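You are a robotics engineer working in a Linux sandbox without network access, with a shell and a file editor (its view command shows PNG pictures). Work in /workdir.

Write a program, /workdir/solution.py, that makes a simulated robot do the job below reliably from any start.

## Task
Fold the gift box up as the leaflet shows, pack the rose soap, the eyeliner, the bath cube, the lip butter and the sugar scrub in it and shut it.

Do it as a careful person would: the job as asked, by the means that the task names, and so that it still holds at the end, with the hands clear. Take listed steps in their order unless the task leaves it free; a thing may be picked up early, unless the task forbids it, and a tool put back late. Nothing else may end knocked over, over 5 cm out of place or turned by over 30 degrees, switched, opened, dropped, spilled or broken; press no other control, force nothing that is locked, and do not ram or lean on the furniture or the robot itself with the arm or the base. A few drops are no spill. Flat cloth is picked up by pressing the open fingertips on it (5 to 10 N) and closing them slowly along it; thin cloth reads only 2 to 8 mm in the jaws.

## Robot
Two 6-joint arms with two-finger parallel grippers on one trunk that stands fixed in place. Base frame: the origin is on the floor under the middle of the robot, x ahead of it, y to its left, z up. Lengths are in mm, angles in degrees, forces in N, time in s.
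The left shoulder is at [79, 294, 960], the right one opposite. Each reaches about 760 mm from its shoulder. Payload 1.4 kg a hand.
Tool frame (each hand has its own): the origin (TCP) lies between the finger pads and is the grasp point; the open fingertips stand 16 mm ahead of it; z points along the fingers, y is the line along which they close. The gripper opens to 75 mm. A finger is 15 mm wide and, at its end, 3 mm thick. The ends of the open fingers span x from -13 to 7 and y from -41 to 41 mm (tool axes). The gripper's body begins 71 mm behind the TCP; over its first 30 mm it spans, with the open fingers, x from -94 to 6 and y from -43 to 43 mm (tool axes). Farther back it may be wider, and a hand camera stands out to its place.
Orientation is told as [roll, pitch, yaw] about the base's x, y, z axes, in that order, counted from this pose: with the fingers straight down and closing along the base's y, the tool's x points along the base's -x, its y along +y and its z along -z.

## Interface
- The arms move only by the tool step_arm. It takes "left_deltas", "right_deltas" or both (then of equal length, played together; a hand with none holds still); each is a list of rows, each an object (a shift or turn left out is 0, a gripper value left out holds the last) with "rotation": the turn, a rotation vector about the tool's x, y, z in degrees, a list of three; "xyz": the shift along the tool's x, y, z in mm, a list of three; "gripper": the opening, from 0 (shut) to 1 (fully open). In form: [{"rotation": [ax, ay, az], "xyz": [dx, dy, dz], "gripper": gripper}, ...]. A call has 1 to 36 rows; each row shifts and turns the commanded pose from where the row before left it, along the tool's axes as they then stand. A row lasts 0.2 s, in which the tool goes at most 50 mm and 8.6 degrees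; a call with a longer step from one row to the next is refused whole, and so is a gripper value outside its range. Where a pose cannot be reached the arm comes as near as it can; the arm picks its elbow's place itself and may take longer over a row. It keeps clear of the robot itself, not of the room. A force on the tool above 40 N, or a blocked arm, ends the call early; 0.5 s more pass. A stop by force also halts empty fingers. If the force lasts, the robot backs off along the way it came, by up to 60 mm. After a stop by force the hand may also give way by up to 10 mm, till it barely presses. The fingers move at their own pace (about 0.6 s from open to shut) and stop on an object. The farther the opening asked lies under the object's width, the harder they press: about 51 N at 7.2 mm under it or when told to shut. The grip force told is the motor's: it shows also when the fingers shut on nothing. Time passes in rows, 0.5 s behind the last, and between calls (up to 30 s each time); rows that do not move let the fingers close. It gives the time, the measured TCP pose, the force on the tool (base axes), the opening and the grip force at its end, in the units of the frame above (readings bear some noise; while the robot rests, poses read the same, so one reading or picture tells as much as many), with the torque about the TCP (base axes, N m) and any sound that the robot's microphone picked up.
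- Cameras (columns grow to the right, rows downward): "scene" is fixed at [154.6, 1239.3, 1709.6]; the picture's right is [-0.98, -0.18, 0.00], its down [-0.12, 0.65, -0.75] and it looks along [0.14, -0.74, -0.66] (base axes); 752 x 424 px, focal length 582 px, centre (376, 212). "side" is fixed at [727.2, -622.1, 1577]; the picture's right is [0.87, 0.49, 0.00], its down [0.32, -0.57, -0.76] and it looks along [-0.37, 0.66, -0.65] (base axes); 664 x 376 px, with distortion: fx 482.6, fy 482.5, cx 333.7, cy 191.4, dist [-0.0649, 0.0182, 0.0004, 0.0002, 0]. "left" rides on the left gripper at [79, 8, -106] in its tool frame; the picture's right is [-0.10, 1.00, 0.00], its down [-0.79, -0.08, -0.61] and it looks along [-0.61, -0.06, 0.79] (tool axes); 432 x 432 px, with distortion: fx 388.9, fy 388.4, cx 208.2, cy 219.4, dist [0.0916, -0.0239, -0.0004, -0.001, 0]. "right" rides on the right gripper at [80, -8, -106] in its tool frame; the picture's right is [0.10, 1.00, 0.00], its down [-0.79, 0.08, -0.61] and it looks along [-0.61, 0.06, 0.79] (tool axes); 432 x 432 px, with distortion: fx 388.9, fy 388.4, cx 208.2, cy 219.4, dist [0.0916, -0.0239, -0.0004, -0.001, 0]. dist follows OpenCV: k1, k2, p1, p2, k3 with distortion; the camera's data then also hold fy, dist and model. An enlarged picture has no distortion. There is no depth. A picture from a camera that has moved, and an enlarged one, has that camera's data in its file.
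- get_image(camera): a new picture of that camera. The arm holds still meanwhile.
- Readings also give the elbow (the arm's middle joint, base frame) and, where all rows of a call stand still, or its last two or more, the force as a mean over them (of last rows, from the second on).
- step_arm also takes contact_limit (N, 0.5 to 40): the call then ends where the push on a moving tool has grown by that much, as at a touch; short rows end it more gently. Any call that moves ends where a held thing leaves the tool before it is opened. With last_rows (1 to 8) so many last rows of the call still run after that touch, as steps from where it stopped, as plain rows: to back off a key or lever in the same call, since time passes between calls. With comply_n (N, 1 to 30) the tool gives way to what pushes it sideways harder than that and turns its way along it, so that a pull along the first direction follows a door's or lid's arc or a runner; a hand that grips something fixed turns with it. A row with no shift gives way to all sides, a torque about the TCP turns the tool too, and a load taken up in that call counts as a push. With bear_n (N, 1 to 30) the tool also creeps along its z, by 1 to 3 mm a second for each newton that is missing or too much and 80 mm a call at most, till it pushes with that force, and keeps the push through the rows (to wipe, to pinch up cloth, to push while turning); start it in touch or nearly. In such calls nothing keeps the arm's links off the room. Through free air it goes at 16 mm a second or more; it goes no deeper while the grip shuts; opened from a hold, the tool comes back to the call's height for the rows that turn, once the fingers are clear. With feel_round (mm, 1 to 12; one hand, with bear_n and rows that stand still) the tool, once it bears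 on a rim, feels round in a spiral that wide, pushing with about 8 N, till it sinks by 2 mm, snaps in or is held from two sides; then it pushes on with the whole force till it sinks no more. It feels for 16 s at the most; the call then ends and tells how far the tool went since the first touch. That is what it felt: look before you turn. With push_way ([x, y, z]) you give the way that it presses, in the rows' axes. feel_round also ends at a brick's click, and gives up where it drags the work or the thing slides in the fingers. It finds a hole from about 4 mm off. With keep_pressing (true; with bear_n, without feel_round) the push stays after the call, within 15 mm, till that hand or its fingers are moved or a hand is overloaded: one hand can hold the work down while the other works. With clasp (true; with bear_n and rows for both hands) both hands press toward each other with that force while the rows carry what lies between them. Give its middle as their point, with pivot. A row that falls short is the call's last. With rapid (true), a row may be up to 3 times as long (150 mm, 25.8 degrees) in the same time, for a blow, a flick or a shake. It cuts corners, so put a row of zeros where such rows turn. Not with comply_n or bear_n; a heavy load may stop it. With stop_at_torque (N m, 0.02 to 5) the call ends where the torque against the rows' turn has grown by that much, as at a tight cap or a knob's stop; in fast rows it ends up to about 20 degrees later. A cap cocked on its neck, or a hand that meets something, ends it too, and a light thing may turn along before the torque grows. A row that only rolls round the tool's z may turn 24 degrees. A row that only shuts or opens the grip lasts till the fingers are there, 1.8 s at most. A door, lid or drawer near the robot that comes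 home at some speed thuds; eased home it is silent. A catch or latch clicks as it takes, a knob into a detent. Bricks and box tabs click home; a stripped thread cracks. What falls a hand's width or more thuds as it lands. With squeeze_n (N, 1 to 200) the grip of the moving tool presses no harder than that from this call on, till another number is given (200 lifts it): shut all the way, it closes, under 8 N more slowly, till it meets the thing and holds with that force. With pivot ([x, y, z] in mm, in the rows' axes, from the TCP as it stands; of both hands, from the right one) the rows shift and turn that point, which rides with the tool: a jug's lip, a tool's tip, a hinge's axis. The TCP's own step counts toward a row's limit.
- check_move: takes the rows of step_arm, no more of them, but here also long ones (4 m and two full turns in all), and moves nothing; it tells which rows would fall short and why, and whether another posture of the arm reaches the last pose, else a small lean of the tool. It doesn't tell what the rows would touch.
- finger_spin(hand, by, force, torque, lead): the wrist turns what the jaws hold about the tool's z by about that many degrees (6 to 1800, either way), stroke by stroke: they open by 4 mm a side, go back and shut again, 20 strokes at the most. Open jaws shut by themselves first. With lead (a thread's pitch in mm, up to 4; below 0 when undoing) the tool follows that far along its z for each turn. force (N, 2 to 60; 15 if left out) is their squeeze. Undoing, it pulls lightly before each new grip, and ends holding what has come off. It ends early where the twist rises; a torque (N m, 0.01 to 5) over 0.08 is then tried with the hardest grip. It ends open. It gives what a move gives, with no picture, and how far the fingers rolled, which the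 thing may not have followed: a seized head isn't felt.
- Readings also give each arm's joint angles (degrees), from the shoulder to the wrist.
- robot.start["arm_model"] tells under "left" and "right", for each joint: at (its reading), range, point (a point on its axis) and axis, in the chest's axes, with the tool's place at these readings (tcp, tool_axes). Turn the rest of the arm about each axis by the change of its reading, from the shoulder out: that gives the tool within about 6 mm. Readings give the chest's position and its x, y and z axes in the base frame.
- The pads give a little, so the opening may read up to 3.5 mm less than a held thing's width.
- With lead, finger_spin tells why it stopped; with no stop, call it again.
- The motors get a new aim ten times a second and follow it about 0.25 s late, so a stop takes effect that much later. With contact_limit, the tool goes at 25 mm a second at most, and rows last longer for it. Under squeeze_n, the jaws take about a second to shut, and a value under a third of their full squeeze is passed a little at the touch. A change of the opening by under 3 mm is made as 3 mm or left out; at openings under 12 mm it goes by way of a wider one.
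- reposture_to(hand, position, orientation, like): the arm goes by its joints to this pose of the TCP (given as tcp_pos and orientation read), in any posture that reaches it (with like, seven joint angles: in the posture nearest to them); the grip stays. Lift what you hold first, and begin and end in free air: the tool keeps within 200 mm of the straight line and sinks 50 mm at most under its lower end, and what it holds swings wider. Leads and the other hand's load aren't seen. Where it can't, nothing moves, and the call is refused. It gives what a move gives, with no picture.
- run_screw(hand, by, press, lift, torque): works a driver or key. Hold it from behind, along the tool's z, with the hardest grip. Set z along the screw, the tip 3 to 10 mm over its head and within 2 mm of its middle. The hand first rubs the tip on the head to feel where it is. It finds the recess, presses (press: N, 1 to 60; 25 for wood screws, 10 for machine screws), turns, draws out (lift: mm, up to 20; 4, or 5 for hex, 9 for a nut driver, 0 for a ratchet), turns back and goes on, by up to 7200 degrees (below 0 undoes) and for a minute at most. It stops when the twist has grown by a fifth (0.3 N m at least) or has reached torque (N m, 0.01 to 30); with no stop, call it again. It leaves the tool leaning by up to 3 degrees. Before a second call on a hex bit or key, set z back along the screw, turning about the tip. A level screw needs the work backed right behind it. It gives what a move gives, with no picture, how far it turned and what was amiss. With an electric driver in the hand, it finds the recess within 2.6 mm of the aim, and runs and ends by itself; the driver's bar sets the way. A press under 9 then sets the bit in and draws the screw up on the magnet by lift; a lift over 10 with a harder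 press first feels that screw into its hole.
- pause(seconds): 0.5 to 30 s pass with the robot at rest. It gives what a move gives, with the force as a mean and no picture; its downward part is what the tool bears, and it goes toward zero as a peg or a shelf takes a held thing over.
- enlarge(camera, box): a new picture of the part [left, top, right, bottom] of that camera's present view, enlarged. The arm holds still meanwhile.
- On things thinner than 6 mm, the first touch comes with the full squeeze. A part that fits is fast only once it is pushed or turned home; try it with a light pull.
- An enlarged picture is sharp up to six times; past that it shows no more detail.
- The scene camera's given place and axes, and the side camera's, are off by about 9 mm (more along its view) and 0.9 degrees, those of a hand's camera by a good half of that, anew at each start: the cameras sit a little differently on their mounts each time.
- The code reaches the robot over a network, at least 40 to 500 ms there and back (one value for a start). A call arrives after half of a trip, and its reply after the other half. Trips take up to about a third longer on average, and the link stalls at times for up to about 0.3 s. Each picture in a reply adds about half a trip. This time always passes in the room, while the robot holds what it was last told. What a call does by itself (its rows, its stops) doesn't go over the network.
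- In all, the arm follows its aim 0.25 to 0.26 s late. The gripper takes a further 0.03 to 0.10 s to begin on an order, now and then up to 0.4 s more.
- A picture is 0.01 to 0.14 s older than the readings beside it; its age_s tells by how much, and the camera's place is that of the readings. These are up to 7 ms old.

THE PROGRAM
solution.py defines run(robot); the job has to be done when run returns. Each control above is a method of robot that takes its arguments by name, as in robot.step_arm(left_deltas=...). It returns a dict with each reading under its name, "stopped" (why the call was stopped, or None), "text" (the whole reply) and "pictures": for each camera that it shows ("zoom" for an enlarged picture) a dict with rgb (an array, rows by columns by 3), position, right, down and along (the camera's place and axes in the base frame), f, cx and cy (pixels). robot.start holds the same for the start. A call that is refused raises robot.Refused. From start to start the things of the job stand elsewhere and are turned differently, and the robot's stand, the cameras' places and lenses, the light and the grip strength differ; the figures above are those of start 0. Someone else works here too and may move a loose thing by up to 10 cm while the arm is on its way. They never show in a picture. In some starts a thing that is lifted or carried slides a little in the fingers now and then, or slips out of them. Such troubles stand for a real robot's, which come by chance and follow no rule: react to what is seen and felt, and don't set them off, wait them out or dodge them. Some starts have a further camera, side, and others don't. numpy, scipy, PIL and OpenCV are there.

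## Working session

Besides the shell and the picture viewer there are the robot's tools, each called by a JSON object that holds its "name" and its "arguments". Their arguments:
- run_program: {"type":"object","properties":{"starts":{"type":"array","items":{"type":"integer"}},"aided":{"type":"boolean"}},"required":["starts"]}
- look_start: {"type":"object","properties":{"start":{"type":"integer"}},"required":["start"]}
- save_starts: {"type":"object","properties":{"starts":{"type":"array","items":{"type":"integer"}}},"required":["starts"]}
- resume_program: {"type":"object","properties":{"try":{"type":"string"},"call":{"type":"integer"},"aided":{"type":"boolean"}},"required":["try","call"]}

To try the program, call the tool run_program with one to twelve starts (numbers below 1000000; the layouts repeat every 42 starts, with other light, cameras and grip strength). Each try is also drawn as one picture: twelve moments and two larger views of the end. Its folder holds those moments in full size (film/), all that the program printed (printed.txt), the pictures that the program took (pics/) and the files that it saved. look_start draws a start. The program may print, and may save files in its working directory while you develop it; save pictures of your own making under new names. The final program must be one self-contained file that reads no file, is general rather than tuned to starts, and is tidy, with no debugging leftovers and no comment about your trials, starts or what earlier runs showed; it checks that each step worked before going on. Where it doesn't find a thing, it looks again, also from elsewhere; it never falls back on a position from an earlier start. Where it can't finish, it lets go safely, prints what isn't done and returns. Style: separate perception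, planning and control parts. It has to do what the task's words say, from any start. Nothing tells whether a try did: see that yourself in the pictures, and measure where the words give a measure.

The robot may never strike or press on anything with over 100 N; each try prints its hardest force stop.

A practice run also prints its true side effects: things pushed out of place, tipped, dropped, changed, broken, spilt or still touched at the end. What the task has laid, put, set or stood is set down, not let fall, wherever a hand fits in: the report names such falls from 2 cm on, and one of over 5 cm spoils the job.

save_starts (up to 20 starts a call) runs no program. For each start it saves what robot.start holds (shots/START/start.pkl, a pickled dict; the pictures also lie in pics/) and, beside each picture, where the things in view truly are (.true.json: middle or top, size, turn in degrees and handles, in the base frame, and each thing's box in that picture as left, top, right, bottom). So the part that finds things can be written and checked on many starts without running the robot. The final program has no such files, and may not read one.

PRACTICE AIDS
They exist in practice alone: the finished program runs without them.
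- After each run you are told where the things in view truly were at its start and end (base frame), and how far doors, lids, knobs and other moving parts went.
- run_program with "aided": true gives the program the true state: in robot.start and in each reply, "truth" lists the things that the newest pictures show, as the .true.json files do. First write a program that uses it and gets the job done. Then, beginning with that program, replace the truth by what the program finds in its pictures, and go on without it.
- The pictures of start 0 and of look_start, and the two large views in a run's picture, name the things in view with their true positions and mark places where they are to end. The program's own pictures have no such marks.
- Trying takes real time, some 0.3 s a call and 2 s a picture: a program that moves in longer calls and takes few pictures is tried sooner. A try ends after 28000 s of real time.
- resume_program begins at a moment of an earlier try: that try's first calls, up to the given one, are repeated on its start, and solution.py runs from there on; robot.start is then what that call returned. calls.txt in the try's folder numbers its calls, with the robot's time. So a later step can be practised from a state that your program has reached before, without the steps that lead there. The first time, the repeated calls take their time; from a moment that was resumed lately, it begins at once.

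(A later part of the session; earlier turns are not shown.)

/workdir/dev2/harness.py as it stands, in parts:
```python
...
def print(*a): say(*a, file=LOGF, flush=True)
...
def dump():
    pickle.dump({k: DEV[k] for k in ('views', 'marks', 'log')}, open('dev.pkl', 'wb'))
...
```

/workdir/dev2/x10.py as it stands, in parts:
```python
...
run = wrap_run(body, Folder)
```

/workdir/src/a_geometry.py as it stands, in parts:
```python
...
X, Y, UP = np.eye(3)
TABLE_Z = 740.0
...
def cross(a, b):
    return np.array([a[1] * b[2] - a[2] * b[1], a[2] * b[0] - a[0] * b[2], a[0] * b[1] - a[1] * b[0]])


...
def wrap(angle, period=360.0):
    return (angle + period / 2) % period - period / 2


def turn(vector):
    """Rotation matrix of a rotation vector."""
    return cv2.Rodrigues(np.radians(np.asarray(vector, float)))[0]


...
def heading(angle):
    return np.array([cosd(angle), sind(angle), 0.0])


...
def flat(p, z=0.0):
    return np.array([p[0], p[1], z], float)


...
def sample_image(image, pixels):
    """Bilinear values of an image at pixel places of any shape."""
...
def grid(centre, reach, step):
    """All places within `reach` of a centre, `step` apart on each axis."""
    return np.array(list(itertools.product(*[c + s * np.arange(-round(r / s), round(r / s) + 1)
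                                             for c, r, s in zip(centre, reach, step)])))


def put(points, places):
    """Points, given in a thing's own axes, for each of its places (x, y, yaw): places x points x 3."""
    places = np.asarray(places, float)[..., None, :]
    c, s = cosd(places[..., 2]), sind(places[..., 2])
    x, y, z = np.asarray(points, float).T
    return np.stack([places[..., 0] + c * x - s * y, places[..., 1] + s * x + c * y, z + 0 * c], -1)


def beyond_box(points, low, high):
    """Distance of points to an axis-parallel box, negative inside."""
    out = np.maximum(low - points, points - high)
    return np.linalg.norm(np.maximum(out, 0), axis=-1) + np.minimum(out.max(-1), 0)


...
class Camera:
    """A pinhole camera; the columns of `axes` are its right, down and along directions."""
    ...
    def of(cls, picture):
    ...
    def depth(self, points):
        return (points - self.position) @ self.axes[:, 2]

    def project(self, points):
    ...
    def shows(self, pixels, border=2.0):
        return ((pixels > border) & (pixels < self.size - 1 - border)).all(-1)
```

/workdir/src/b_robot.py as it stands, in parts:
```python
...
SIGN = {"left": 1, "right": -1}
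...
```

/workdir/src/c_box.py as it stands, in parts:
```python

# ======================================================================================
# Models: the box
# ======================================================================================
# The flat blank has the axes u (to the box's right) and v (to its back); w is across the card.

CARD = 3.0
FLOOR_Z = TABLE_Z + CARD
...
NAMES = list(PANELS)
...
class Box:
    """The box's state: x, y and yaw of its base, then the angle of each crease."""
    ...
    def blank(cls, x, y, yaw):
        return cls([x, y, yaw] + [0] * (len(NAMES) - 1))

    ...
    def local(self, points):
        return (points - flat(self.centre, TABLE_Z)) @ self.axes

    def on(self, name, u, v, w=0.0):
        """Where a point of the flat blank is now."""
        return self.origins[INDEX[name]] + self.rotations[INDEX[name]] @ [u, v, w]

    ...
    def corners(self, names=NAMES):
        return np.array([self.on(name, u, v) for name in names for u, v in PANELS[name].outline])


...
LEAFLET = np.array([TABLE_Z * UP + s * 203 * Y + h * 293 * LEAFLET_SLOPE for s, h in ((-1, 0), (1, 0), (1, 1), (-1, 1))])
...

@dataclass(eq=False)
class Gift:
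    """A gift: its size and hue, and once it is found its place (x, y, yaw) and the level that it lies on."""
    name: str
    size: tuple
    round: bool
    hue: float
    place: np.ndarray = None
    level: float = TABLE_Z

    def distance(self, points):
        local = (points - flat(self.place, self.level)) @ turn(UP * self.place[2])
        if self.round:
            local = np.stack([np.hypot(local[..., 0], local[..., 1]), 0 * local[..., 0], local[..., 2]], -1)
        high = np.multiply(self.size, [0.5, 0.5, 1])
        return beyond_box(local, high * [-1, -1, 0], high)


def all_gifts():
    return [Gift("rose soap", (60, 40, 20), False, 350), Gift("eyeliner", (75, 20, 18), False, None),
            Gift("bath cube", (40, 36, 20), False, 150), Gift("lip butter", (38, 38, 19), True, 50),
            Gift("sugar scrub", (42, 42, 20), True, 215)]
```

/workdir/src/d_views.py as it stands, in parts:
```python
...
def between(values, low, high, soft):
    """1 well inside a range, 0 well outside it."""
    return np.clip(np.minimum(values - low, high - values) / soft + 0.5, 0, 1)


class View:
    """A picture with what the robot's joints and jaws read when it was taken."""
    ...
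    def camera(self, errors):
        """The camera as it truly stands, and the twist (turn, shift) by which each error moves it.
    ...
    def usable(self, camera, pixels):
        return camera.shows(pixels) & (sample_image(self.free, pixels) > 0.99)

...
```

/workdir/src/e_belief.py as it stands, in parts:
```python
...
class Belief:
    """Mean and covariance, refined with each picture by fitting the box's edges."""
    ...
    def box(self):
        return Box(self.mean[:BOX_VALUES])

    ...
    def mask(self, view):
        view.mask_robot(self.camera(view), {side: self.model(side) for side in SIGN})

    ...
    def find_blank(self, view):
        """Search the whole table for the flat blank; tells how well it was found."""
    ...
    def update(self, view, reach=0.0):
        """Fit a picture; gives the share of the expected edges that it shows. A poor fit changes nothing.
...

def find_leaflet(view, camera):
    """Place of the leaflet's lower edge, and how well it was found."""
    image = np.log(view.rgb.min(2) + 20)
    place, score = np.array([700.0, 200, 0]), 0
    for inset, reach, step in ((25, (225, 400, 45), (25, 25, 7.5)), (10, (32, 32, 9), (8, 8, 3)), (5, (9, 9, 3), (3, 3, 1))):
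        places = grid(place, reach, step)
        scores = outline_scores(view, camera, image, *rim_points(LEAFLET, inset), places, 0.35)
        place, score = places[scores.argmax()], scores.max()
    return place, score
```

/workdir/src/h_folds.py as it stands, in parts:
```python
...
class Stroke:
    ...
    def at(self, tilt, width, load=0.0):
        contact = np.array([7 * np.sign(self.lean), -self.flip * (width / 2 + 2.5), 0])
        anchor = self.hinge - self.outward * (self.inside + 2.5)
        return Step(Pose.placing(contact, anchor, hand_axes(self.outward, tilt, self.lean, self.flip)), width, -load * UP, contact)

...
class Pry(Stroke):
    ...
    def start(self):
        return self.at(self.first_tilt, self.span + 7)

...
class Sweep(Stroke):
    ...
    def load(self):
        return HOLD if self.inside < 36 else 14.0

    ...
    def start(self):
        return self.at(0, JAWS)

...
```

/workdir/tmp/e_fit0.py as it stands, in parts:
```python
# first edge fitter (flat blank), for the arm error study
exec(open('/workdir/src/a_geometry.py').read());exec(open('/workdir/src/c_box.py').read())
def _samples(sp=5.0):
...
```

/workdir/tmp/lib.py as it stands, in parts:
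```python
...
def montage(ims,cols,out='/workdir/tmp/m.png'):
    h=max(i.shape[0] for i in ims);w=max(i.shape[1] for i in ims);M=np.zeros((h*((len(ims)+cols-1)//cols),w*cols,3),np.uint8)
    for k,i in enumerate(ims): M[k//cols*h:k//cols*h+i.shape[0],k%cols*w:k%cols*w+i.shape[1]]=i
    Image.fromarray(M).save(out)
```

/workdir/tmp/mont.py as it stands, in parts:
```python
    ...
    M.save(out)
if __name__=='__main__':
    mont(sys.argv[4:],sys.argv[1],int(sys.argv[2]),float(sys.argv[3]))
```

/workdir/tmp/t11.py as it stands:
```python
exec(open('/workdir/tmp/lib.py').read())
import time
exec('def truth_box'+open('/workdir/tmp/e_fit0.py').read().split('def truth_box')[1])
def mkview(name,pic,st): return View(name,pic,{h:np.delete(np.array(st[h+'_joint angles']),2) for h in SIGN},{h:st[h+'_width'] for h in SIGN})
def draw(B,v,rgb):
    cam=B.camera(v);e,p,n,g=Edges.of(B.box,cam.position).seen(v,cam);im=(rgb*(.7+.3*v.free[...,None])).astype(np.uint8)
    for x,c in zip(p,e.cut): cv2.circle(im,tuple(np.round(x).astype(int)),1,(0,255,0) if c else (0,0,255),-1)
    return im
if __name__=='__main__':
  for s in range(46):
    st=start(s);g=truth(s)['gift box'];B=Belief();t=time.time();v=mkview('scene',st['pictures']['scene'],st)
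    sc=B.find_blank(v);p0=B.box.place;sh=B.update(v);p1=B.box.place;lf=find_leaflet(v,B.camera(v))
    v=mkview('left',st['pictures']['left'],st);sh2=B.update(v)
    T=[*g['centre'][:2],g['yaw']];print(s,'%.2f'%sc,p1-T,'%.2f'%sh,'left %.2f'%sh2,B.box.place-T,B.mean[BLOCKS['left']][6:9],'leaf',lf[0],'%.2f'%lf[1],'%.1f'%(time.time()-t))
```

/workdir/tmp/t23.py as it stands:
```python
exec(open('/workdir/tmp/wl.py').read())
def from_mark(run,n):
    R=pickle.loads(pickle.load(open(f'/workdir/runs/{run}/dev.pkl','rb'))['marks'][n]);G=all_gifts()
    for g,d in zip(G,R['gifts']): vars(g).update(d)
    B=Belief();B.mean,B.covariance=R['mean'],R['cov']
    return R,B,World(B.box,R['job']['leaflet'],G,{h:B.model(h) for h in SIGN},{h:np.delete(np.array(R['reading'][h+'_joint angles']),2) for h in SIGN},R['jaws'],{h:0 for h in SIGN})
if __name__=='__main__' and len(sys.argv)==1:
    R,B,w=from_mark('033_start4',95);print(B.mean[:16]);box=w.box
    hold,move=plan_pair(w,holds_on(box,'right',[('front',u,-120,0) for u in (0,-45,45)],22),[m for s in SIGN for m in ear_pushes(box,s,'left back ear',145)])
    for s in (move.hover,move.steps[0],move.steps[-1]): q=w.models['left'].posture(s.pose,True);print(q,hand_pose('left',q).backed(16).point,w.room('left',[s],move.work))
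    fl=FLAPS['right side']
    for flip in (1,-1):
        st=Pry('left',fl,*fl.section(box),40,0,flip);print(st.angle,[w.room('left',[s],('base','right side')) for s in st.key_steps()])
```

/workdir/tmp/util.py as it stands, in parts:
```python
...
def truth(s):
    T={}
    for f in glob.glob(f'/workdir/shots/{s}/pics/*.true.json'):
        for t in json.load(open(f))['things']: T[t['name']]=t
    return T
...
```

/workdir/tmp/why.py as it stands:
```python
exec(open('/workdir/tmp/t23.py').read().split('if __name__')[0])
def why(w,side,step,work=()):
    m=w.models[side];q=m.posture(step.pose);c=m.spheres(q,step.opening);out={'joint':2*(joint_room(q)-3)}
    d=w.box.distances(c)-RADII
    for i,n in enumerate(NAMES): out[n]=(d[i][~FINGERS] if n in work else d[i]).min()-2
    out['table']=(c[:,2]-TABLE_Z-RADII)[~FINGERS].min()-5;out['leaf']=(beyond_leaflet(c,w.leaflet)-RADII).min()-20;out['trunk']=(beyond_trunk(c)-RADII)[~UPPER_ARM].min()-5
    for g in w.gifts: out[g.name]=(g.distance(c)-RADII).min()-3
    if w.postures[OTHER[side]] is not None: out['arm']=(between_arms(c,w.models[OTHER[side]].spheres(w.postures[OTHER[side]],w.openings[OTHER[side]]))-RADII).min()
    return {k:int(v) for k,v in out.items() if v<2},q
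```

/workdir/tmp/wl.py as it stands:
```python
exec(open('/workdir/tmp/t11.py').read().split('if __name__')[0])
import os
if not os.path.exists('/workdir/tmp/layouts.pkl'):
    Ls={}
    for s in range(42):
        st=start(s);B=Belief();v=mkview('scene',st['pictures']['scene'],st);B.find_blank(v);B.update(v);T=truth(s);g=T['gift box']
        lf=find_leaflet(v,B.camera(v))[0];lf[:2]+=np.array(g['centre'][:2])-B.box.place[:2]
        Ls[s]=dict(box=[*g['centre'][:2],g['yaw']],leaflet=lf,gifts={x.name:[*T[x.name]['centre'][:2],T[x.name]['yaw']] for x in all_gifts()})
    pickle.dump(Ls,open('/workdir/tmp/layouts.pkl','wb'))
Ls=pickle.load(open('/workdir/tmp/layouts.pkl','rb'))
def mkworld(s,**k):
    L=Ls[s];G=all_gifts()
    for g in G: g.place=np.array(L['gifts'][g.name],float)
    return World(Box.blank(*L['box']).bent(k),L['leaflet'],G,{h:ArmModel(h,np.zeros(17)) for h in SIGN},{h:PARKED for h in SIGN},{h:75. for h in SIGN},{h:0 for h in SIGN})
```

View /workdir/tmp/m.png

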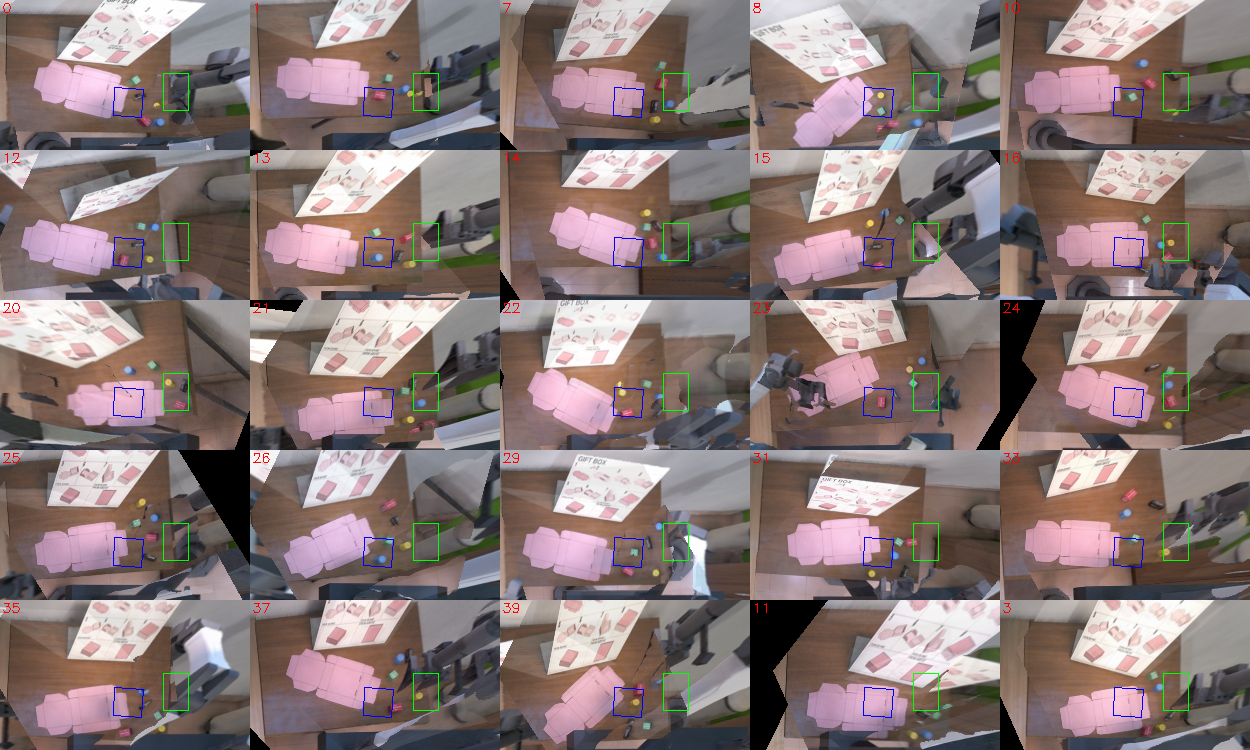

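```bash
cd /workdir
cat > tmp/t35.py <<'E'
exec(open('/workdir/tmp/wl.py').read())
rows={g.name:[] for g in all_gifts()};rs={g.name:[] for g in all_gifts()}
for s in range(46):
    st=start(s);T=truth(s)
    for n in ('right','left','scene'):
        cam=Camera.of(st['pictures'][n])
        for g in all_gifts():
            c=np.array(T[g.name]['centre']);p=cam.project(c);r=int(60*cam.focal[0]/max(cam.depth(c),1))
            if cam.shows(p,r*.6) and (n=='scene' or p[1]<260):
                im=cv2.getRectSubPix(st['pictures'][n]['rgb'],(2*r,2*r),tuple(map(float,p)));(rs if n=='scene' else rows)[g.name].append(cv2.resize(im,(110,110),interpolation=cv2.INTER_CUBIC))
print({k:len(v) for k,v in rows.items()})
Z=np.zeros((110,110,3),np.uint8)
montage([x for k in rows for x in (rows[k]+[Z]*8)[:8]+rs[k][3:40:10][:4]],12)
E
python3 tmp/t35.py
```

```text
{'rose soap': 23, 'eyeliner': 18, 'bath cube': 34, 'lip butter': 18, 'sugar scrub': 20}
```

View /workdir/tmp/m.png

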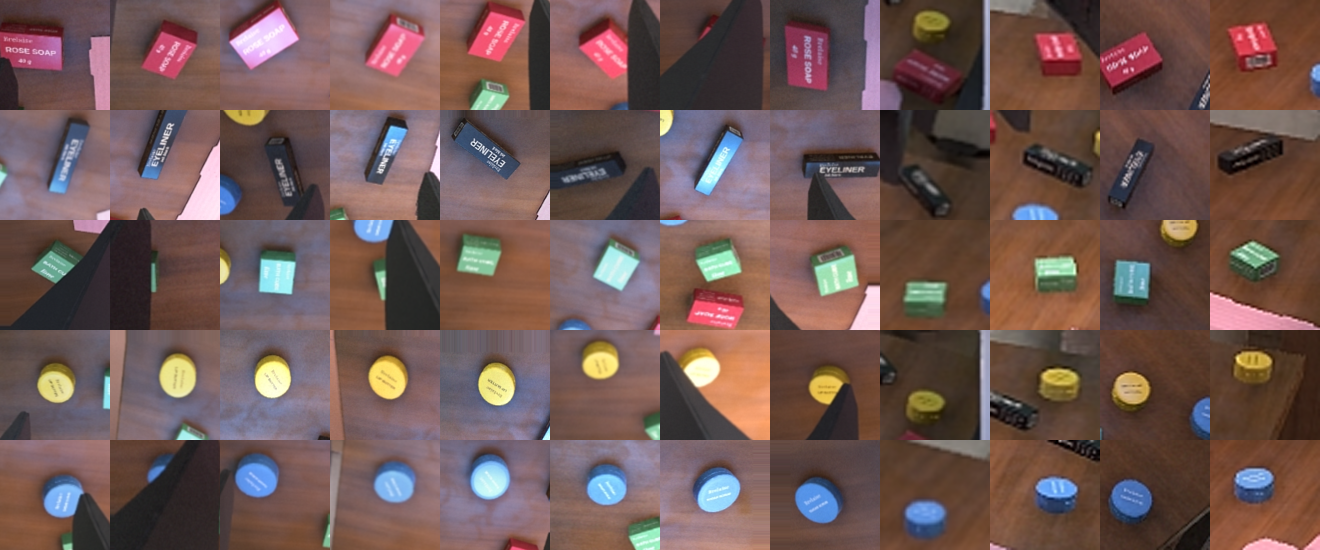

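```bash
cd /workdir; cat > tmp/ds.py <<'E'
exec(open('/workdir/tmp/why.py').read())
def views(run):
    for r in pickle.load(open(f'/workdir/runs/{run}/dev.pkl','rb'))['views']: yield r
def mk(r):
    rgb=cv2.imdecode(r['png'],1);v=View(r['name'],dict(r['meta'],rgb=rgb),r['postures'],r['openings']);B=Belief();B.mean,B.covariance=r['mean'].copy(),r['cov'].copy();return v,B,rgb
RUNS=[d.split('/')[-2] for d in sorted(glob.glob('/workdir/runs/0[3-9]*/dev.pkl'))]
E
cat > tmp/t36.py <<'E'
exec(open('/workdir/tmp/ds.py').read())
print([(r,len(list(views(r)))) for r in RUNS if r>'033'])
D={g.name:[] for g in all_gifts()};D['table']=[];D['card']=[]
for s in range(46):
    st=start(s);T=truth(s)
    for n in ('right','left','scene','side'):
        v=mkview(n,st['pictures'][n],st);B=Belief();g=T['gift box'];B.mean[:3]=[*g['centre'][:2],g['yaw']];B.covariance[[0,1,2],[0,1,2]]=.3
        if n in SIGN: continue
        B2=Belief();B2.mean[:3]=B.mean[:3]
        if B2.update(v,0)<.5: continue
        cam=B2.camera(v)
        for x in all_gifts():
            c=B2.box.at(*B.box.local(np.array(T[x.name]['centre'])));p=cam.project(c+np.c_[grid((0,0),(6,6),(3,3)),np.zeros(25)+3])
            if v.usable(cam,p).all():
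                D[x.name].append(np.median(sample_image(v.rgb,p),0));D['table'].append(np.median(sample_image(v.rgb,cam.project(c+np.array([heading(a)*48 for a in range(0,360,30)]))),0))
        D['card'].append(np.median(sample_image(v.rgb,cam.project(B2.box.corners()*.5+.5*B2.box.centre)),0))
np.set_printoptions(precision=2)
for k,d in D.items():
    h=cv2.cvtColor(np.array(d,np.float32)[None]/255,cv2.COLOR_RGB2HSV)[0];h[:,0]=np.where(h[:,0]>280,h[:,0]-360,h[:,0]);print(k,len(d),*np.percentile(h,(2,10,50,90,98),axis=0).T)
E
python3 tmp/t36.py
```

```text
[('033_start4', 28), ('033_start41', 33), ('034_start4', 41), ('034_start41', 34), ('035_start18', 47), ('035_start28', 86), ('035_start41', 41), ('036_start18', 48), ('036_start4', 46), ('036_start41', 43), ('037_start4', 1), ('038_start4', 1), ('039_start4', 1), ('040_start4', 1), ('041_start4', 1), ('042_start4', 3), ('043_start4', 1), ('044_start4', 3), ('045_start4', 2), ('046_start4', 32), ('047_start4', 1)]
rose soap 64 [-26.57 -21.28 -16.37 -10.29  -6.86] [0.35 0.48 0.55 0.62 0.65] [0.44 0.58 0.68 0.83 0.87]
eyeliner 71 [-72.98 -50.85  15.56 260.24 278.34] [0.02 0.05 0.09 0.17 0.26] [0.13 0.19 0.31 0.39 0.47]
bath cube 77 [134.75 139.52 152.44 165.28 175.79] [0.25 0.26 0.31 0.37 0.39] [0.52 0.58 0.69 0.79 0.83]
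lip butter 61 [37.38 43.07 47.72 52.87 55.32] [0.4  0.54 0.65 0.71 0.74] [0.54 0.64 0.76 0.94 0.97]
sugar scrub 74 [212.78 215.09 217.13 218.47 220.07] [0.42 0.5  0.58 0.64 0.68] [0.62 0.72 0.87 0.95 0.98]
table 347 [-8.31 11.56 19.69 23.46 27.98] [0.19 0.28 0.45 0.54 0.58] [0.21 0.27 0.35 0.43 0.5 ]
card 92 [-57.32 -46.43 -28.36 -17.15 -14.56] [0.21 0.24 0.28 0.31 0.33] [0.7  0.75 0.86 0.96 0.99]
```

```bash
cd /workdir; python3 - <<'E'
p='src/c_box.py';s=open(p).read()
a=s.index('@dataclass(eq=False)\nclass Gift')
s=s[:a]+'''@dataclass(eq=False)
class Gift:
    """A gift: its size and range of hues (none for black), and once it is found its place (x, y, yaw) and level."""
    name: str
    size: tuple
    round: bool
    hues: tuple
    place: np.ndarray = None
    level: float = TABLE_Z

    @property
    def radius(self):
        return self.size[0] / 2 if self.round else np.hypot(*self.size[:2]) / 2

    @property
    def middle(self):
        return flat(self.place, self.level + self.size[2] / 2)

    def rim(self):
        """Points around its foot and the outward directions there, in its own axes."""
        if self.round:
            outward = np.array([heading(angle) for angle in range(0, 360, 15)])
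            return outward * self.radius, outward
        outward = np.repeat([X, Y, -X, -Y], 6, 0)
        along = np.cross(UP, outward) * np.tile(np.linspace(-0.8, 0.8, 6), 4)[:, None]
        return (outward + along) * self.size / 2, outward

    def distance(self, points):
        local = (points - flat(self.place, self.level)) @ turn(UP * self.place[2])
        if self.round:
            local = np.stack([np.hypot(local[..., 0], local[..., 1]), 0 * local[..., 0], local[..., 2]], -1)
        high = np.multiply(self.size, [0.5, 0.5, 1])
        return beyond_box(local, high * [-1, -1, 0], high)


def all_gifts():
    return [Gift("rose soap", (60, 40, 20), False, (315, 361)), Gift("eyeliner", (75, 20, 18), False, None),
            Gift("bath cube", (40, 36, 20), False, (85, 197)), Gift("lip butter", (38, 38, 19), True, (33, 70)),
            Gift("sugar scrub", (42, 42, 20), True, (200, 232))]
'''
s=s.replace('''    def on(self, name, u, v, w=0.0):''','''    def holds(self, place):
        """Whether a place lies on the box's floor."""
        return np.abs(self.local(flat(place))[:2]).max() < 78

    def on(self, name, u, v, w=0.0):''')
open(p,'w').write(s)
p='src/e_belief.py';s=open(p).read()
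a=s.index('\n\ndef find_leaflet');leaf=s[a:];s=s[:a];open(p,'w').write(s)
open('src/f_things.py','w').write('''

# ======================================================================================
# Perception: the leaflet and the gifts
# ======================================================================================
'''+leaf[1:]+'''

def likeness(view, gift):
    """An image that is about 1 higher on a gift than around it."""
    if gift.hues is None:
        return -np.log(view.rgb[..., 0] + 10) / 0.3
    hue, saturation, value = np.moveaxis(cv2.cvtColor(view.rgb / 255, cv2.COLOR_RGB2HSV), -1, 0)
    half = np.ptp(gift.hues) / 2
    return (between(wrap(hue - np.mean(gift.hues)), -half, half, 8) * saturation * value / (value + 0.06) / 0.14).astype(np.float32)


def open_to_view(view, camera, box, leaflet):
    """The pixels that are not hidden by the robot, the leaflet or the raised parts of the box."""
    free = view.free.copy()
    for corners in [put(LEAFLET, leaflet)] + [box.corners([name]) for name in NAMES]:
        if corners[:, 2].max() > TABLE_Z + 25 and camera.depth(corners).min() > 10:
            corners[:, 2] = np.maximum(corners[:, 2], TABLE_Z + 22)
            cv2.fillConvexPoly(free, cv2.convexHull(camera.project(corners).astype(np.int32)), 0)
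    return free


def gift_scores(gift, level, camera, image, free, places, inset):
    """How well the outline of a gift shows at each of some places: at most 1."""
    rim, outward = (put(points, places) for points in gift.rim())
    outward[..., :2] -= places[:, None, :2]
    rim[..., 2] = level + gift.size[2] * (((rim - camera.position) * outward).sum(-1) > 0)
    inside, outside = camera.project(rim - inset * outward), camera.project(rim + inset * outward)
    seen = camera.shows(outside) & (sample_image(free, outside) > 0.99)
    steps = np.tanh(1.5 * (sample_image(image, inside) - sample_image(image, outside)))
    return (steps * seen).sum(1) / np.maximum(seen.sum(1), 0.85 * seen.shape[1])


def find_gift(view, camera, gift, box, leaflet):
    """Where a gift most likely lies in a picture: how well it shows there, its place and its level."""
    image, free = likeness(view, gift), open_to_view(view, camera, box, leaflet)
    cells = np.stack(np.meshgrid(np.arange(130, 860, 5.0), np.arange(-520, 520, 5.0), [TABLE_Z + 12]), -1)[:, :, 0]
    pixels = camera.project(cells)
    seen = camera.shows(pixels) * (camera.depth(cells) > 40) * sample_image(free, pixels)
    values = sample_image(cv2.blur(image, (5, 5)), pixels)
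    near, around = (ndimage.gaussian_filter(values * seen, size) / (ndimage.gaussian_filter(seen, size) + 1e-6)
                    for size in (gift.size[1] / 15, gift.size[1] / 5 + 2))
    blobs = (near - around) * seen
    peaks = (blobs == ndimage.maximum_filter(blobs, 9)) & (blobs > 0.15)
    best = 0.0, None, TABLE_Z
    for cell in cells[peaks][np.argsort(-blobs[peaks])[:12 if gift.hues is None else 4]]:
        place, level = flat(cell), FLOOR_Z if box.holds(cell) else TABLE_Z
        pixel = camera.depth(cell) / camera.focal[0]
        for inset, reach, step, sweep, turning in ((4, 0.45 * gift.size[0], 4, 90, 10), (2.5, 6, 2, 12, 4), (0, 2.1, 0.7, 4, 1)):
            places = grid(place, (reach, reach, 0 if gift.round else sweep), (step, step, turning))
            scores = gift_scores(gift, level, camera, image, free, places, max(inset, 1.6 * pixel))
            weights = np.exp(100 * (scores - scores.max())) * (np.abs(places[:, 2] - places[scores.argmax(), 2]) < 25)
            place = weights @ places / weights.sum()
            if scores.max() < 0.5:
                break
        if scores.max() > best[0]:
            best = scores.max(), place, level
    return best
''')
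E
cat > tmp/t37.py <<'E'
exec(open('/workdir/tmp/ds.py').read())
from multiprocessing import Pool
def one(job):
    out=[]
    if isinstance(job,int):
        st=start(job);T=truth(job);B=Belief();v=mkview('scene',st['pictures']['scene'],st);B.find_blank(v);B.update(v);lf=find_leaflet(v,B.camera(v))[0];items=[(v,B,T,job)]
    else:
        s=int(job.split('start')[1]);lf=Ls[s]['leaflet'];items=[]
        for r in list(views(job))[:None if job>'046' else 14]:
            v,B,_=mk(r);B.mean=r['after']
            if r['share']>.4 and r['name']!='scene': items.append((v,B,r['truth'],(job,r['call'])))
    for v,B,T,tag in items:
        B.mask(v);cam=B.camera(v);tb=Box.blank(*T['gift box']['centre'][:2],T['gift box']['yaw']);free=open_to_view(v,cam,B.box,lf)
        for g in all_gifts():
            if g.name not in T: continue
            c=B.box.at(*tb.local(np.array(T[g.name]['centre'])));yaw=T[g.name]['yaw']+B.box.place[2]-tb.place[2];p=cam.project(put(g.rim()[0],[*c[:2],yaw])+UP*c[2]);vis=(cam.shows(p)*sample_image(free,p)).mean()
            sc,pl,lv=find_gift(v,cam,g,B.box,lf);out.append((tag,v.name,g.name,vis,sc,99 if pl is None else np.hypot(*(pl-c)[:2]),0 if pl is None or g.round else abs(wrap(pl[2]-yaw,180)),pl))
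    return out
if __name__=='__main__':
    R=sum(Pool(2).map(one,list(range(46))+['035_start18','035_start28','035_start41','036_start4','046_start4']),[]);pickle.dump(R,open('/workdir/tmp/gr.pkl','wb'));np.set_printoptions(precision=2)
    for sc in (True,False):
        for g in all_gifts():
            A=np.array([r[3:7] for r in R if (r[1]=='scene')==sc and r[2]==g.name]);V=A[A[:,0]>.95];G=V[V[:,2]<12];F=A[A[:,2]>=12]
            print('scene' if sc else 'hand',g.name,len(V),len(G),'score',np.percentile(G[:,1],(5,20,50)),'err',np.percentile(G[:,2],(50,95)),'yaw',np.percentile(G[:,3],(50,80,95)),'false',np.sort(F[:,1])[-5:])
E
time python3 tmp/t37.py
```

```text
scene rose soap 30 29 score [0.98 1.   1.  ] err [2.6  5.27] yaw [0.92 1.87 2.8 ] false [0.53 0.54 0.57 0.68 0.91]
scene eyeliner 27 25 score [0.8  0.83 0.87] err [3.55 6.68] yaw [1.61 3.35 4.21] false [0.76 0.78 0.85 0.87 0.88]
scene bath cube 33 32 score [0.72 0.8  0.91] err [2.44 4.71] yaw [ 2.54 59.22 86.88] false [0.   0.   0.   0.46 0.81]
scene lip butter 24 24 score [0.98 0.99 1.  ] err [1.84 4.58] yaw [0. 0. 0.] false [0.39 0.54 0.79 0.8  0.85]
scene sugar scrub 32 32 score [0.89 0.99 1.  ] err [2.24 5.19] yaw [0. 0. 0.] false [0.48 0.49 0.5  0.52 0.54]
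hand rose soap 2 2 score [0.71 0.73 0.76] err [1.63 2.26] yaw [1.39 1.47 1.52] false [0.57 0.58 0.61 0.64 0.66]
hand eyeliner 1 1 score [0.89 0.89 0.89] err [2.28 2.28] yaw [0.1 0.1 0.1] false [0.58 0.6  0.63 0.71 0.72]
hand bath cube 3 2 score [0.68 0.69 0.71] err [2.56 3.18] yaw [45.46 71.91 85.13] false [0.   0.   0.   0.   0.57]
hand lip butter 2 2 score [0.58 0.59 0.61] err [1.45 2.11] yaw [0. 0. 0.] false [0.13 0.23 0.26 0.27 0.36]
hand sugar scrub 1 1 score [0.49 0.49 0.49] err [9.42 9.42] yaw [0. 0. 0.] false [0.29 0.3  0.36 0.39 0.39]
real	0m48.197s
user	1m30.741s
sys	0m3.497s
```

```bash
cd /workdir; cat > tmp/t38.py <<'E'
exec(open('/workdir/tmp/ds.py').read())
def gdraw(v,B,rgb,lf):
    B.mask(v);cam=B.camera(v);im=(rgb*(.6+.4*open_to_view(v,cam,B.box,lf)[...,None])).astype(np.uint8)
    for g in all_gifts():
        sc,pl,lv=find_gift(v,cam,g,B.box,lf)
        if sc>.4:
            for p in cam.project(put(g.rim()[0],pl)+UP*(lv+g.size[2])): cv2.circle(im,p.round().astype(int),1,(0,255,0),-1)
            cv2.putText(im,'%s%.2f'%(g.name[:1],sc),p.astype(int),0,.45,(255,255,255))
    return im
if __name__=='__main__':
    ims=[];run=sys.argv[1]
    for r in views(run):
        if str(r['call']) in sys.argv[2:]:
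            v,B,rgb=mk(r);B.mean=r['after'];ims.append(gdraw(v,B,rgb,Ls[int(run.split('start')[1])%42]['leaflet']))
    montage(ims,3)
E
python3 tmp/t38.py 046_start4 452 463 475
```

```text
(no output)
```

View /workdir/tmp/m.png

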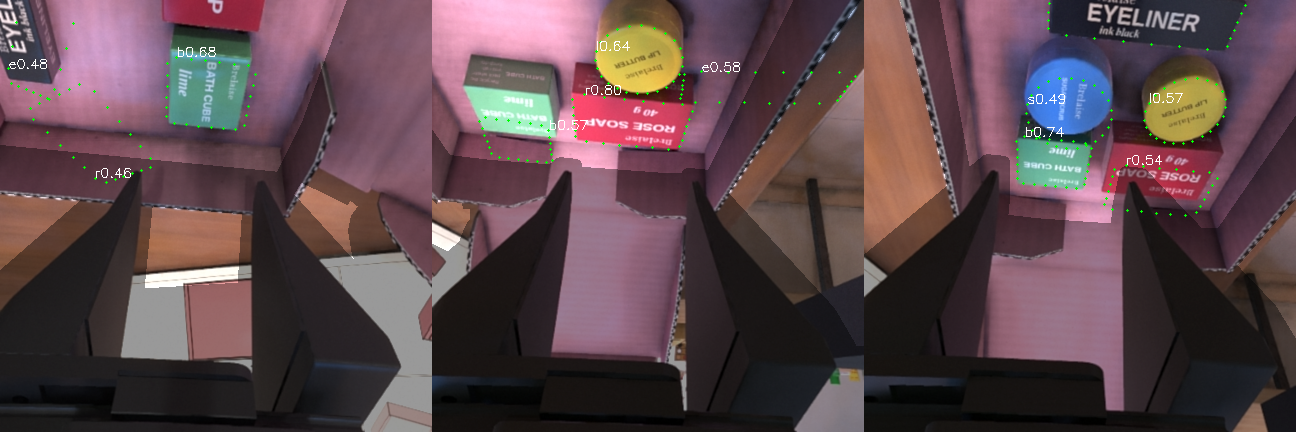

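```bash
cd /workdir; python3 - <<'E'
p='src/f_things.py';s=open(p).read()
s=s.replace('''    rim[..., 2] = level + gift.size[2] * (((rim - camera.position) * outward).sum(-1) > 0)
    inside, outside = camera.project(rim - inset * outward), camera.project(rim + inset * outward)
''','''    rim[..., 2] = level + gift.size[2]
    facing = ((rim - camera.position) * outward).sum(-1, keepdims=True) < 0
    inside, outside = camera.project(rim - inset * outward), camera.project(rim + inset * outward - facing * UP * gift.size[2])
''')
open(p,'w').write(s)
E
time python3 tmp/t37.py; python3 - <<'E'
import pickle,numpy as np
np.set_printoptions(precision=0,suppress=True)
for r in pickle.load(open('/workdir/tmp/gr.pkl','rb')):
    if r[5]>=12 and r[4]>.74: print(r[:3],'%.1f %.2f %.0f'%r[3:6],r[7])
E
```

```text
scene rose soap 30 30 score [1. 1. 1.] err [3.4  6.99] yaw [1.42 2.22 3.5 ] false [0.69 0.75 0.88 0.88 0.97]
scene eyeliner 27 1 score [0.87 0.87 0.87] err [0.45 0.45] yaw [1.28 1.28 1.28] false [0.99 0.99 0.99 0.99 1.  ]
scene bath cube 33 33 score [0.97 0.98 0.99] err [5.01 7.59] yaw [ 3.17 87.24 89.11] false [0.   0.48 0.58 0.81 0.92]
scene lip butter 24 24 score [0.99 1.   1.  ] err [2.04 4.69] yaw [0. 0. 0.] false [0.79 0.84 0.85 0.88 0.92]
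scene sugar scrub 32 32 score [1. 1. 1.] err [5.14 8.8 ] yaw [0. 0. 0.] false [0.62 0.69 0.73 0.82 0.83]
hand rose soap 2 2 score [0.78 0.81 0.87] err [3.85 6.89] yaw [2.09 2.42 2.59] false [0.7  0.7  0.73 0.74 0.79]
hand eyeliner 1 1 score [0.83 0.83 0.83] err [1.84 1.84] yaw [0.65 0.65 0.65] false [0.76 0.76 0.77 0.79 0.83]
hand bath cube 3 3 score [0.98 0.98 0.99] err [1.85 1.99] yaw [1.15 1.33 1.42] false [0.   0.   0.   0.   0.58]
hand lip butter 2 2 score [0.89 0.91 0.94] err [1.11 1.56] yaw [0. 0. 0.] false [0.38 0.39 0.41 0.43 0.61]
hand sugar scrub 1 1 score [1. 1. 1.] err [1.06 1.06] yaw [0. 0. 0.] false [0.3  0.31 0.36 0.45 0.45]
(0, 'scene', 'eyeliner') 0.2 0.81 169 [259. -77.  40.]
(0, 'scene', 'lip butter') 0.5 0.88 162 [ 210. -144.    0.]
(1, 'scene', 'eyeliner') 1.0 0.99 22 [649. -30.  56.]
(2, 'scene', 'eyeliner') 1.0 0.96 13 [ 690. -112.  -14.]
(3, 'scene', 'eyeliner') 0.9 0.87 80 [ 308. -327.  -15.]
(3, 'scene', 'lip butter') 0.6 0.84 15 [ 241. -170.    0.]
(4, 'scene', 'eyeliner') 0.3 0.79 584 [233. 250.  57.]
(5, 'scene', 'eyeliner') 0.4 0.81 462 [536.  49. -92.]
(6, 'scene', 'eyeliner') 0.7 1.00 21 [ 348. -156.   -8.]
(7, 'scene', 'eyeliner') 1.0 0.99 21 [349. -88. -10.]
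(8, 'scene', 'eyeliner') 0.0 0.86 512 [392. 422. -48.]
(9, 'scene', 'eyeliner') 0.8 0.96 16 [ 428. -148.  -18.]
(10, 'scene', 'eyeliner') 1.0 0.99 23 [ 530. -140.   45.]
(11, 'scene', 'rose soap') 0.6 0.75 444 [517. 147.  42.]
(11, 'scene', 'eyeliner') 0.6 0.89 61 [ 261. -101.  -64.]
(11, 'scene', 'bath cube') 0.7 0.92 13 [ 310. -249.  -81.]
(12, 'scene', 'eyeliner') 1.0 0.97 505 [ 769. -402.    0.]
(13, 'scene', 'eyeliner') 1.0 0.99 21 [356. -36. -26.]
(14, 'scene', 'eyeliner') 1.0 0.99 22 [ 538. -108.   41.]
(16, 'scene', 'eyeliner') 0.7 0.99 518 [ 488. -532.    9.]
(17, 'scene', 'eyeliner') 1.0 0.99 21 [ 506. -131.  -15.]
(18, 'scene', 'eyeliner') 1.0 0.88 125 [ 395. -114.  -34.]
(19, 'scene', 'eyeliner') 1.0 0.85 393 [ 185. -168.  -28.]
(20, 'scene', 'eyeliner') 1.0 0.97 15 [ 458. -331.  -14.]
(21, 'scene', 'eyeliner') 1.0 0.99 22 [ 466. -102.   -5.]
(22, 'scene', 'eyeliner') 0.3 0.78 561 [141. 393.  -2.]
(24, 'scene', 'eyeliner') 1.0 0.80 152 [ 431. -134.   28.]
(25, 'scene', 'eyeliner') 1.0 0.93 14 [323. -79.  75.]
(26, 'scene', 'eyeliner') 0.4 0.79 145 [464.  36.  64.]
(27, 'scene', 'rose soap') 0.8 0.97 27 [ 285. -123.    5.]
(27, 'scene', 'eyeliner') 1.0 0.89 754 [206. 457. -50.]
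(28, 'scene', 'eyeliner') 1.0 0.99 399 [ 230. -167.   -6.]
(28, 'scene', 'lip butter') 0.0 0.85 170 [ 282. -306.    0.]
(29, 'scene', 'eyeliner') 0.0 0.83 513 [157. 340.  84.]
(30, 'scene', 'eyeliner') 0.5 0.78 33 [ 485. -320.   56.]
(31, 'scene', 'eyeliner') 1.0 0.98 23 [ 298. -101.  -23.]
(32, 'scene', 'eyeliner') 0.0 0.93 493 [188. 348. -14.]
(33, 'scene', 'eyeliner') 1.0 0.98 421 [271.  55.   4.]
(34, 'scene', 'eyeliner') 1.0 0.98 24 [ 572. -140.   10.]
(35, 'scene', 'eyeliner') 1.0 0.93 381 [ 229. -417.    0.]
(35, 'scene', 'sugar scrub') 0.5 0.82 13 [436. -42.   0.]
(36, 'scene', 'eyeliner') 1.0 0.95 23 [ 587. -215.  -65.]
(36, 'scene', 'bath cube') 0.6 0.81 354 [ 507. -383.  -19.]
(37, 'scene', 'eyeliner') 1.0 0.99 22 [ 641. -102.    7.]
(37, 'scene', 'lip butter') 0.1 0.78 16 [ 402. -156.    0.]
(38, 'scene', 'rose soap') 0.4 0.88 36 [ 385. -199.  -15.]
(38, 'scene', 'eyeliner') 1.0 0.99 324 [263. -54. -11.]
(39, 'scene', 'eyeliner') 0.4 0.85 284 [ 483. -117.   80.]
(39, 'scene', 'sugar scrub') 0.5 0.83 12 [ 498. -117.    0.]
(40, 'scene', 'rose soap') 0.5 0.88 17 [ 437. -243.  -30.]
(40, 'scene', 'eyeliner') 1.0 0.98 285 [ 215. -182.   -2.]
(41, 'scene', 'eyeliner') 0.8 0.99 22 [ 394. -142.   20.]
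(41, 'scene', 'lip butter') 0.5 0.92 18 [ 477. -236.    0.]
(42, 'scene', 'eyeliner') 0.0 0.87 567 [136. 461. -37.]
(42, 'scene', 'lip butter') 0.4 0.79 173 [219. -70.   0.]
(43, 'scene', 'eyeliner') 1.0 0.99 20 [665.  -7.  56.]
(44, 'scene', 'eyeliner') 1.0 0.95 21 [685. -62. -19.]
(45, 'scene', 'eyeliner') 0.0 0.86 231 [ 518. -134.   44.]
(('035_start28', 4), 'left', 'eyeliner') 0.0 0.83 460 [499. 302.  53.]
(('035_start28', 13), 'right', 'eyeliner') 0.0 0.75 385 [248. -57.   3.]
(('035_start41', 15), 'right', 'rose soap') 0.0 0.74 254 [483. -58. -81.]
(('036_start4', 13), 'right', 'eyeliner') 0.0 0.76 475 [535. 174.  67.]
(('036_start4', 21), 'right', 'eyeliner') 0.0 0.76 643 [585. 336. -91.]
(('046_start4', 318), 'left', 'rose soap') 0.0 0.79 266 [330. 114. -89.]
(('046_start4', 320), 'left', 'eyeliner') 0.0 0.77 437 [336. 127.   9.]
(('046_start4', 328), 'left', 'eyeliner') 0.0 0.79 434 [336. 127.   6.]
real	0m46.994s
user	1m27.567s
sys	0m3.367s
```

```bash
cd /workdir; python3 - <<'E'
p='src/f_things.py';s=open(p).read()
a=s.index('def gift_scores');b=s.index('def find_gift')
s=s[:a]+'''def gift_scores(gift, level, camera, image, free, places, inset):
    """How well the outline of a gift shows at each of some places: at most 1.

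    In the box only a gift's top shows its colour; its sides take that of the card.
    """
    top, outward = (put(points, places) for points in gift.rim())
    outward[..., :2] -= places[:, None, :2]
    top[..., 2] = level + gift.size[2]
    outline = top - UP * gift.size[2] * (((top - camera.position) * outward).sum(-1, keepdims=True) < 0)
    outside = camera.project(outline + inset * outward)
    seen = camera.shows(outside) & (sample_image(free, outside) > 0.99)
    steps = [np.tanh(1.5 * (sample_image(image, camera.project(rim - inset * outward)) - sample_image(image, outside)))
             for rim in (top, outline)]
    steps = np.average(steps, 0, (0.85, 0.15) if level > TABLE_Z else (0.25, 0.75))
    return (steps * seen).sum(1) / np.maximum(seen.sum(1), 0.9 * seen.shape[1])


'''+s[b:]
open(p,'w').write(s)
E
python3 tmp/t37.py
```

```text
scene rose soap 30 30 score [0.96 1.   1.  ] err [2.74 5.13] yaw [0.97 1.8  2.78] false [0.52 0.54 0.57 0.58 0.6 ]
scene eyeliner 27 21 score [0.75 0.81 0.84] err [3.84 7.04] yaw [1.39 2.19 2.49] false [0.86 0.87 0.88 0.88 0.91]
scene bath cube 33 32 score [0.77 0.83 0.91] err [2.78 5.02] yaw [ 2.88 58.81 86.41] false [0.   0.   0.46 0.62 0.81]
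scene lip butter 24 24 score [0.98 1.   1.  ] err [1.82 4.65] yaw [0. 0. 0.] false [0.35 0.54 0.77 0.82 0.85]
scene sugar scrub 32 32 score [0.91 0.99 1.  ] err [2.31 5.21] yaw [0. 0. 0.] false [0.48 0.48 0.48 0.52 0.54]
hand rose soap 2 2 score [0.74 0.77 0.84] err [3.84 6.76] yaw [2.18 2.63 2.85] false [0.58 0.59 0.61 0.61 0.66]
hand eyeliner 1 1 score [0.76 0.76 0.76] err [1.81 1.81] yaw [0.78 0.78 0.78] false [0.6  0.6  0.62 0.67 0.68]
hand bath cube 3 3 score [0.73 0.79 0.91] err [1.89 2.12] yaw [ 1.3  54.43 81.  ] false [0. 0. 0. 0. 0.]
hand lip butter 2 2 score [0.81 0.83 0.87] err [1.13 1.61] yaw [0. 0. 0.] false [0.15 0.17 0.19 0.29 0.45]
hand sugar scrub 1 1 score [0.93 0.93 0.93] err [1.1 1.1] yaw [0. 0. 0.] false [0.27 0.28 0.35 0.37 0.37]
```

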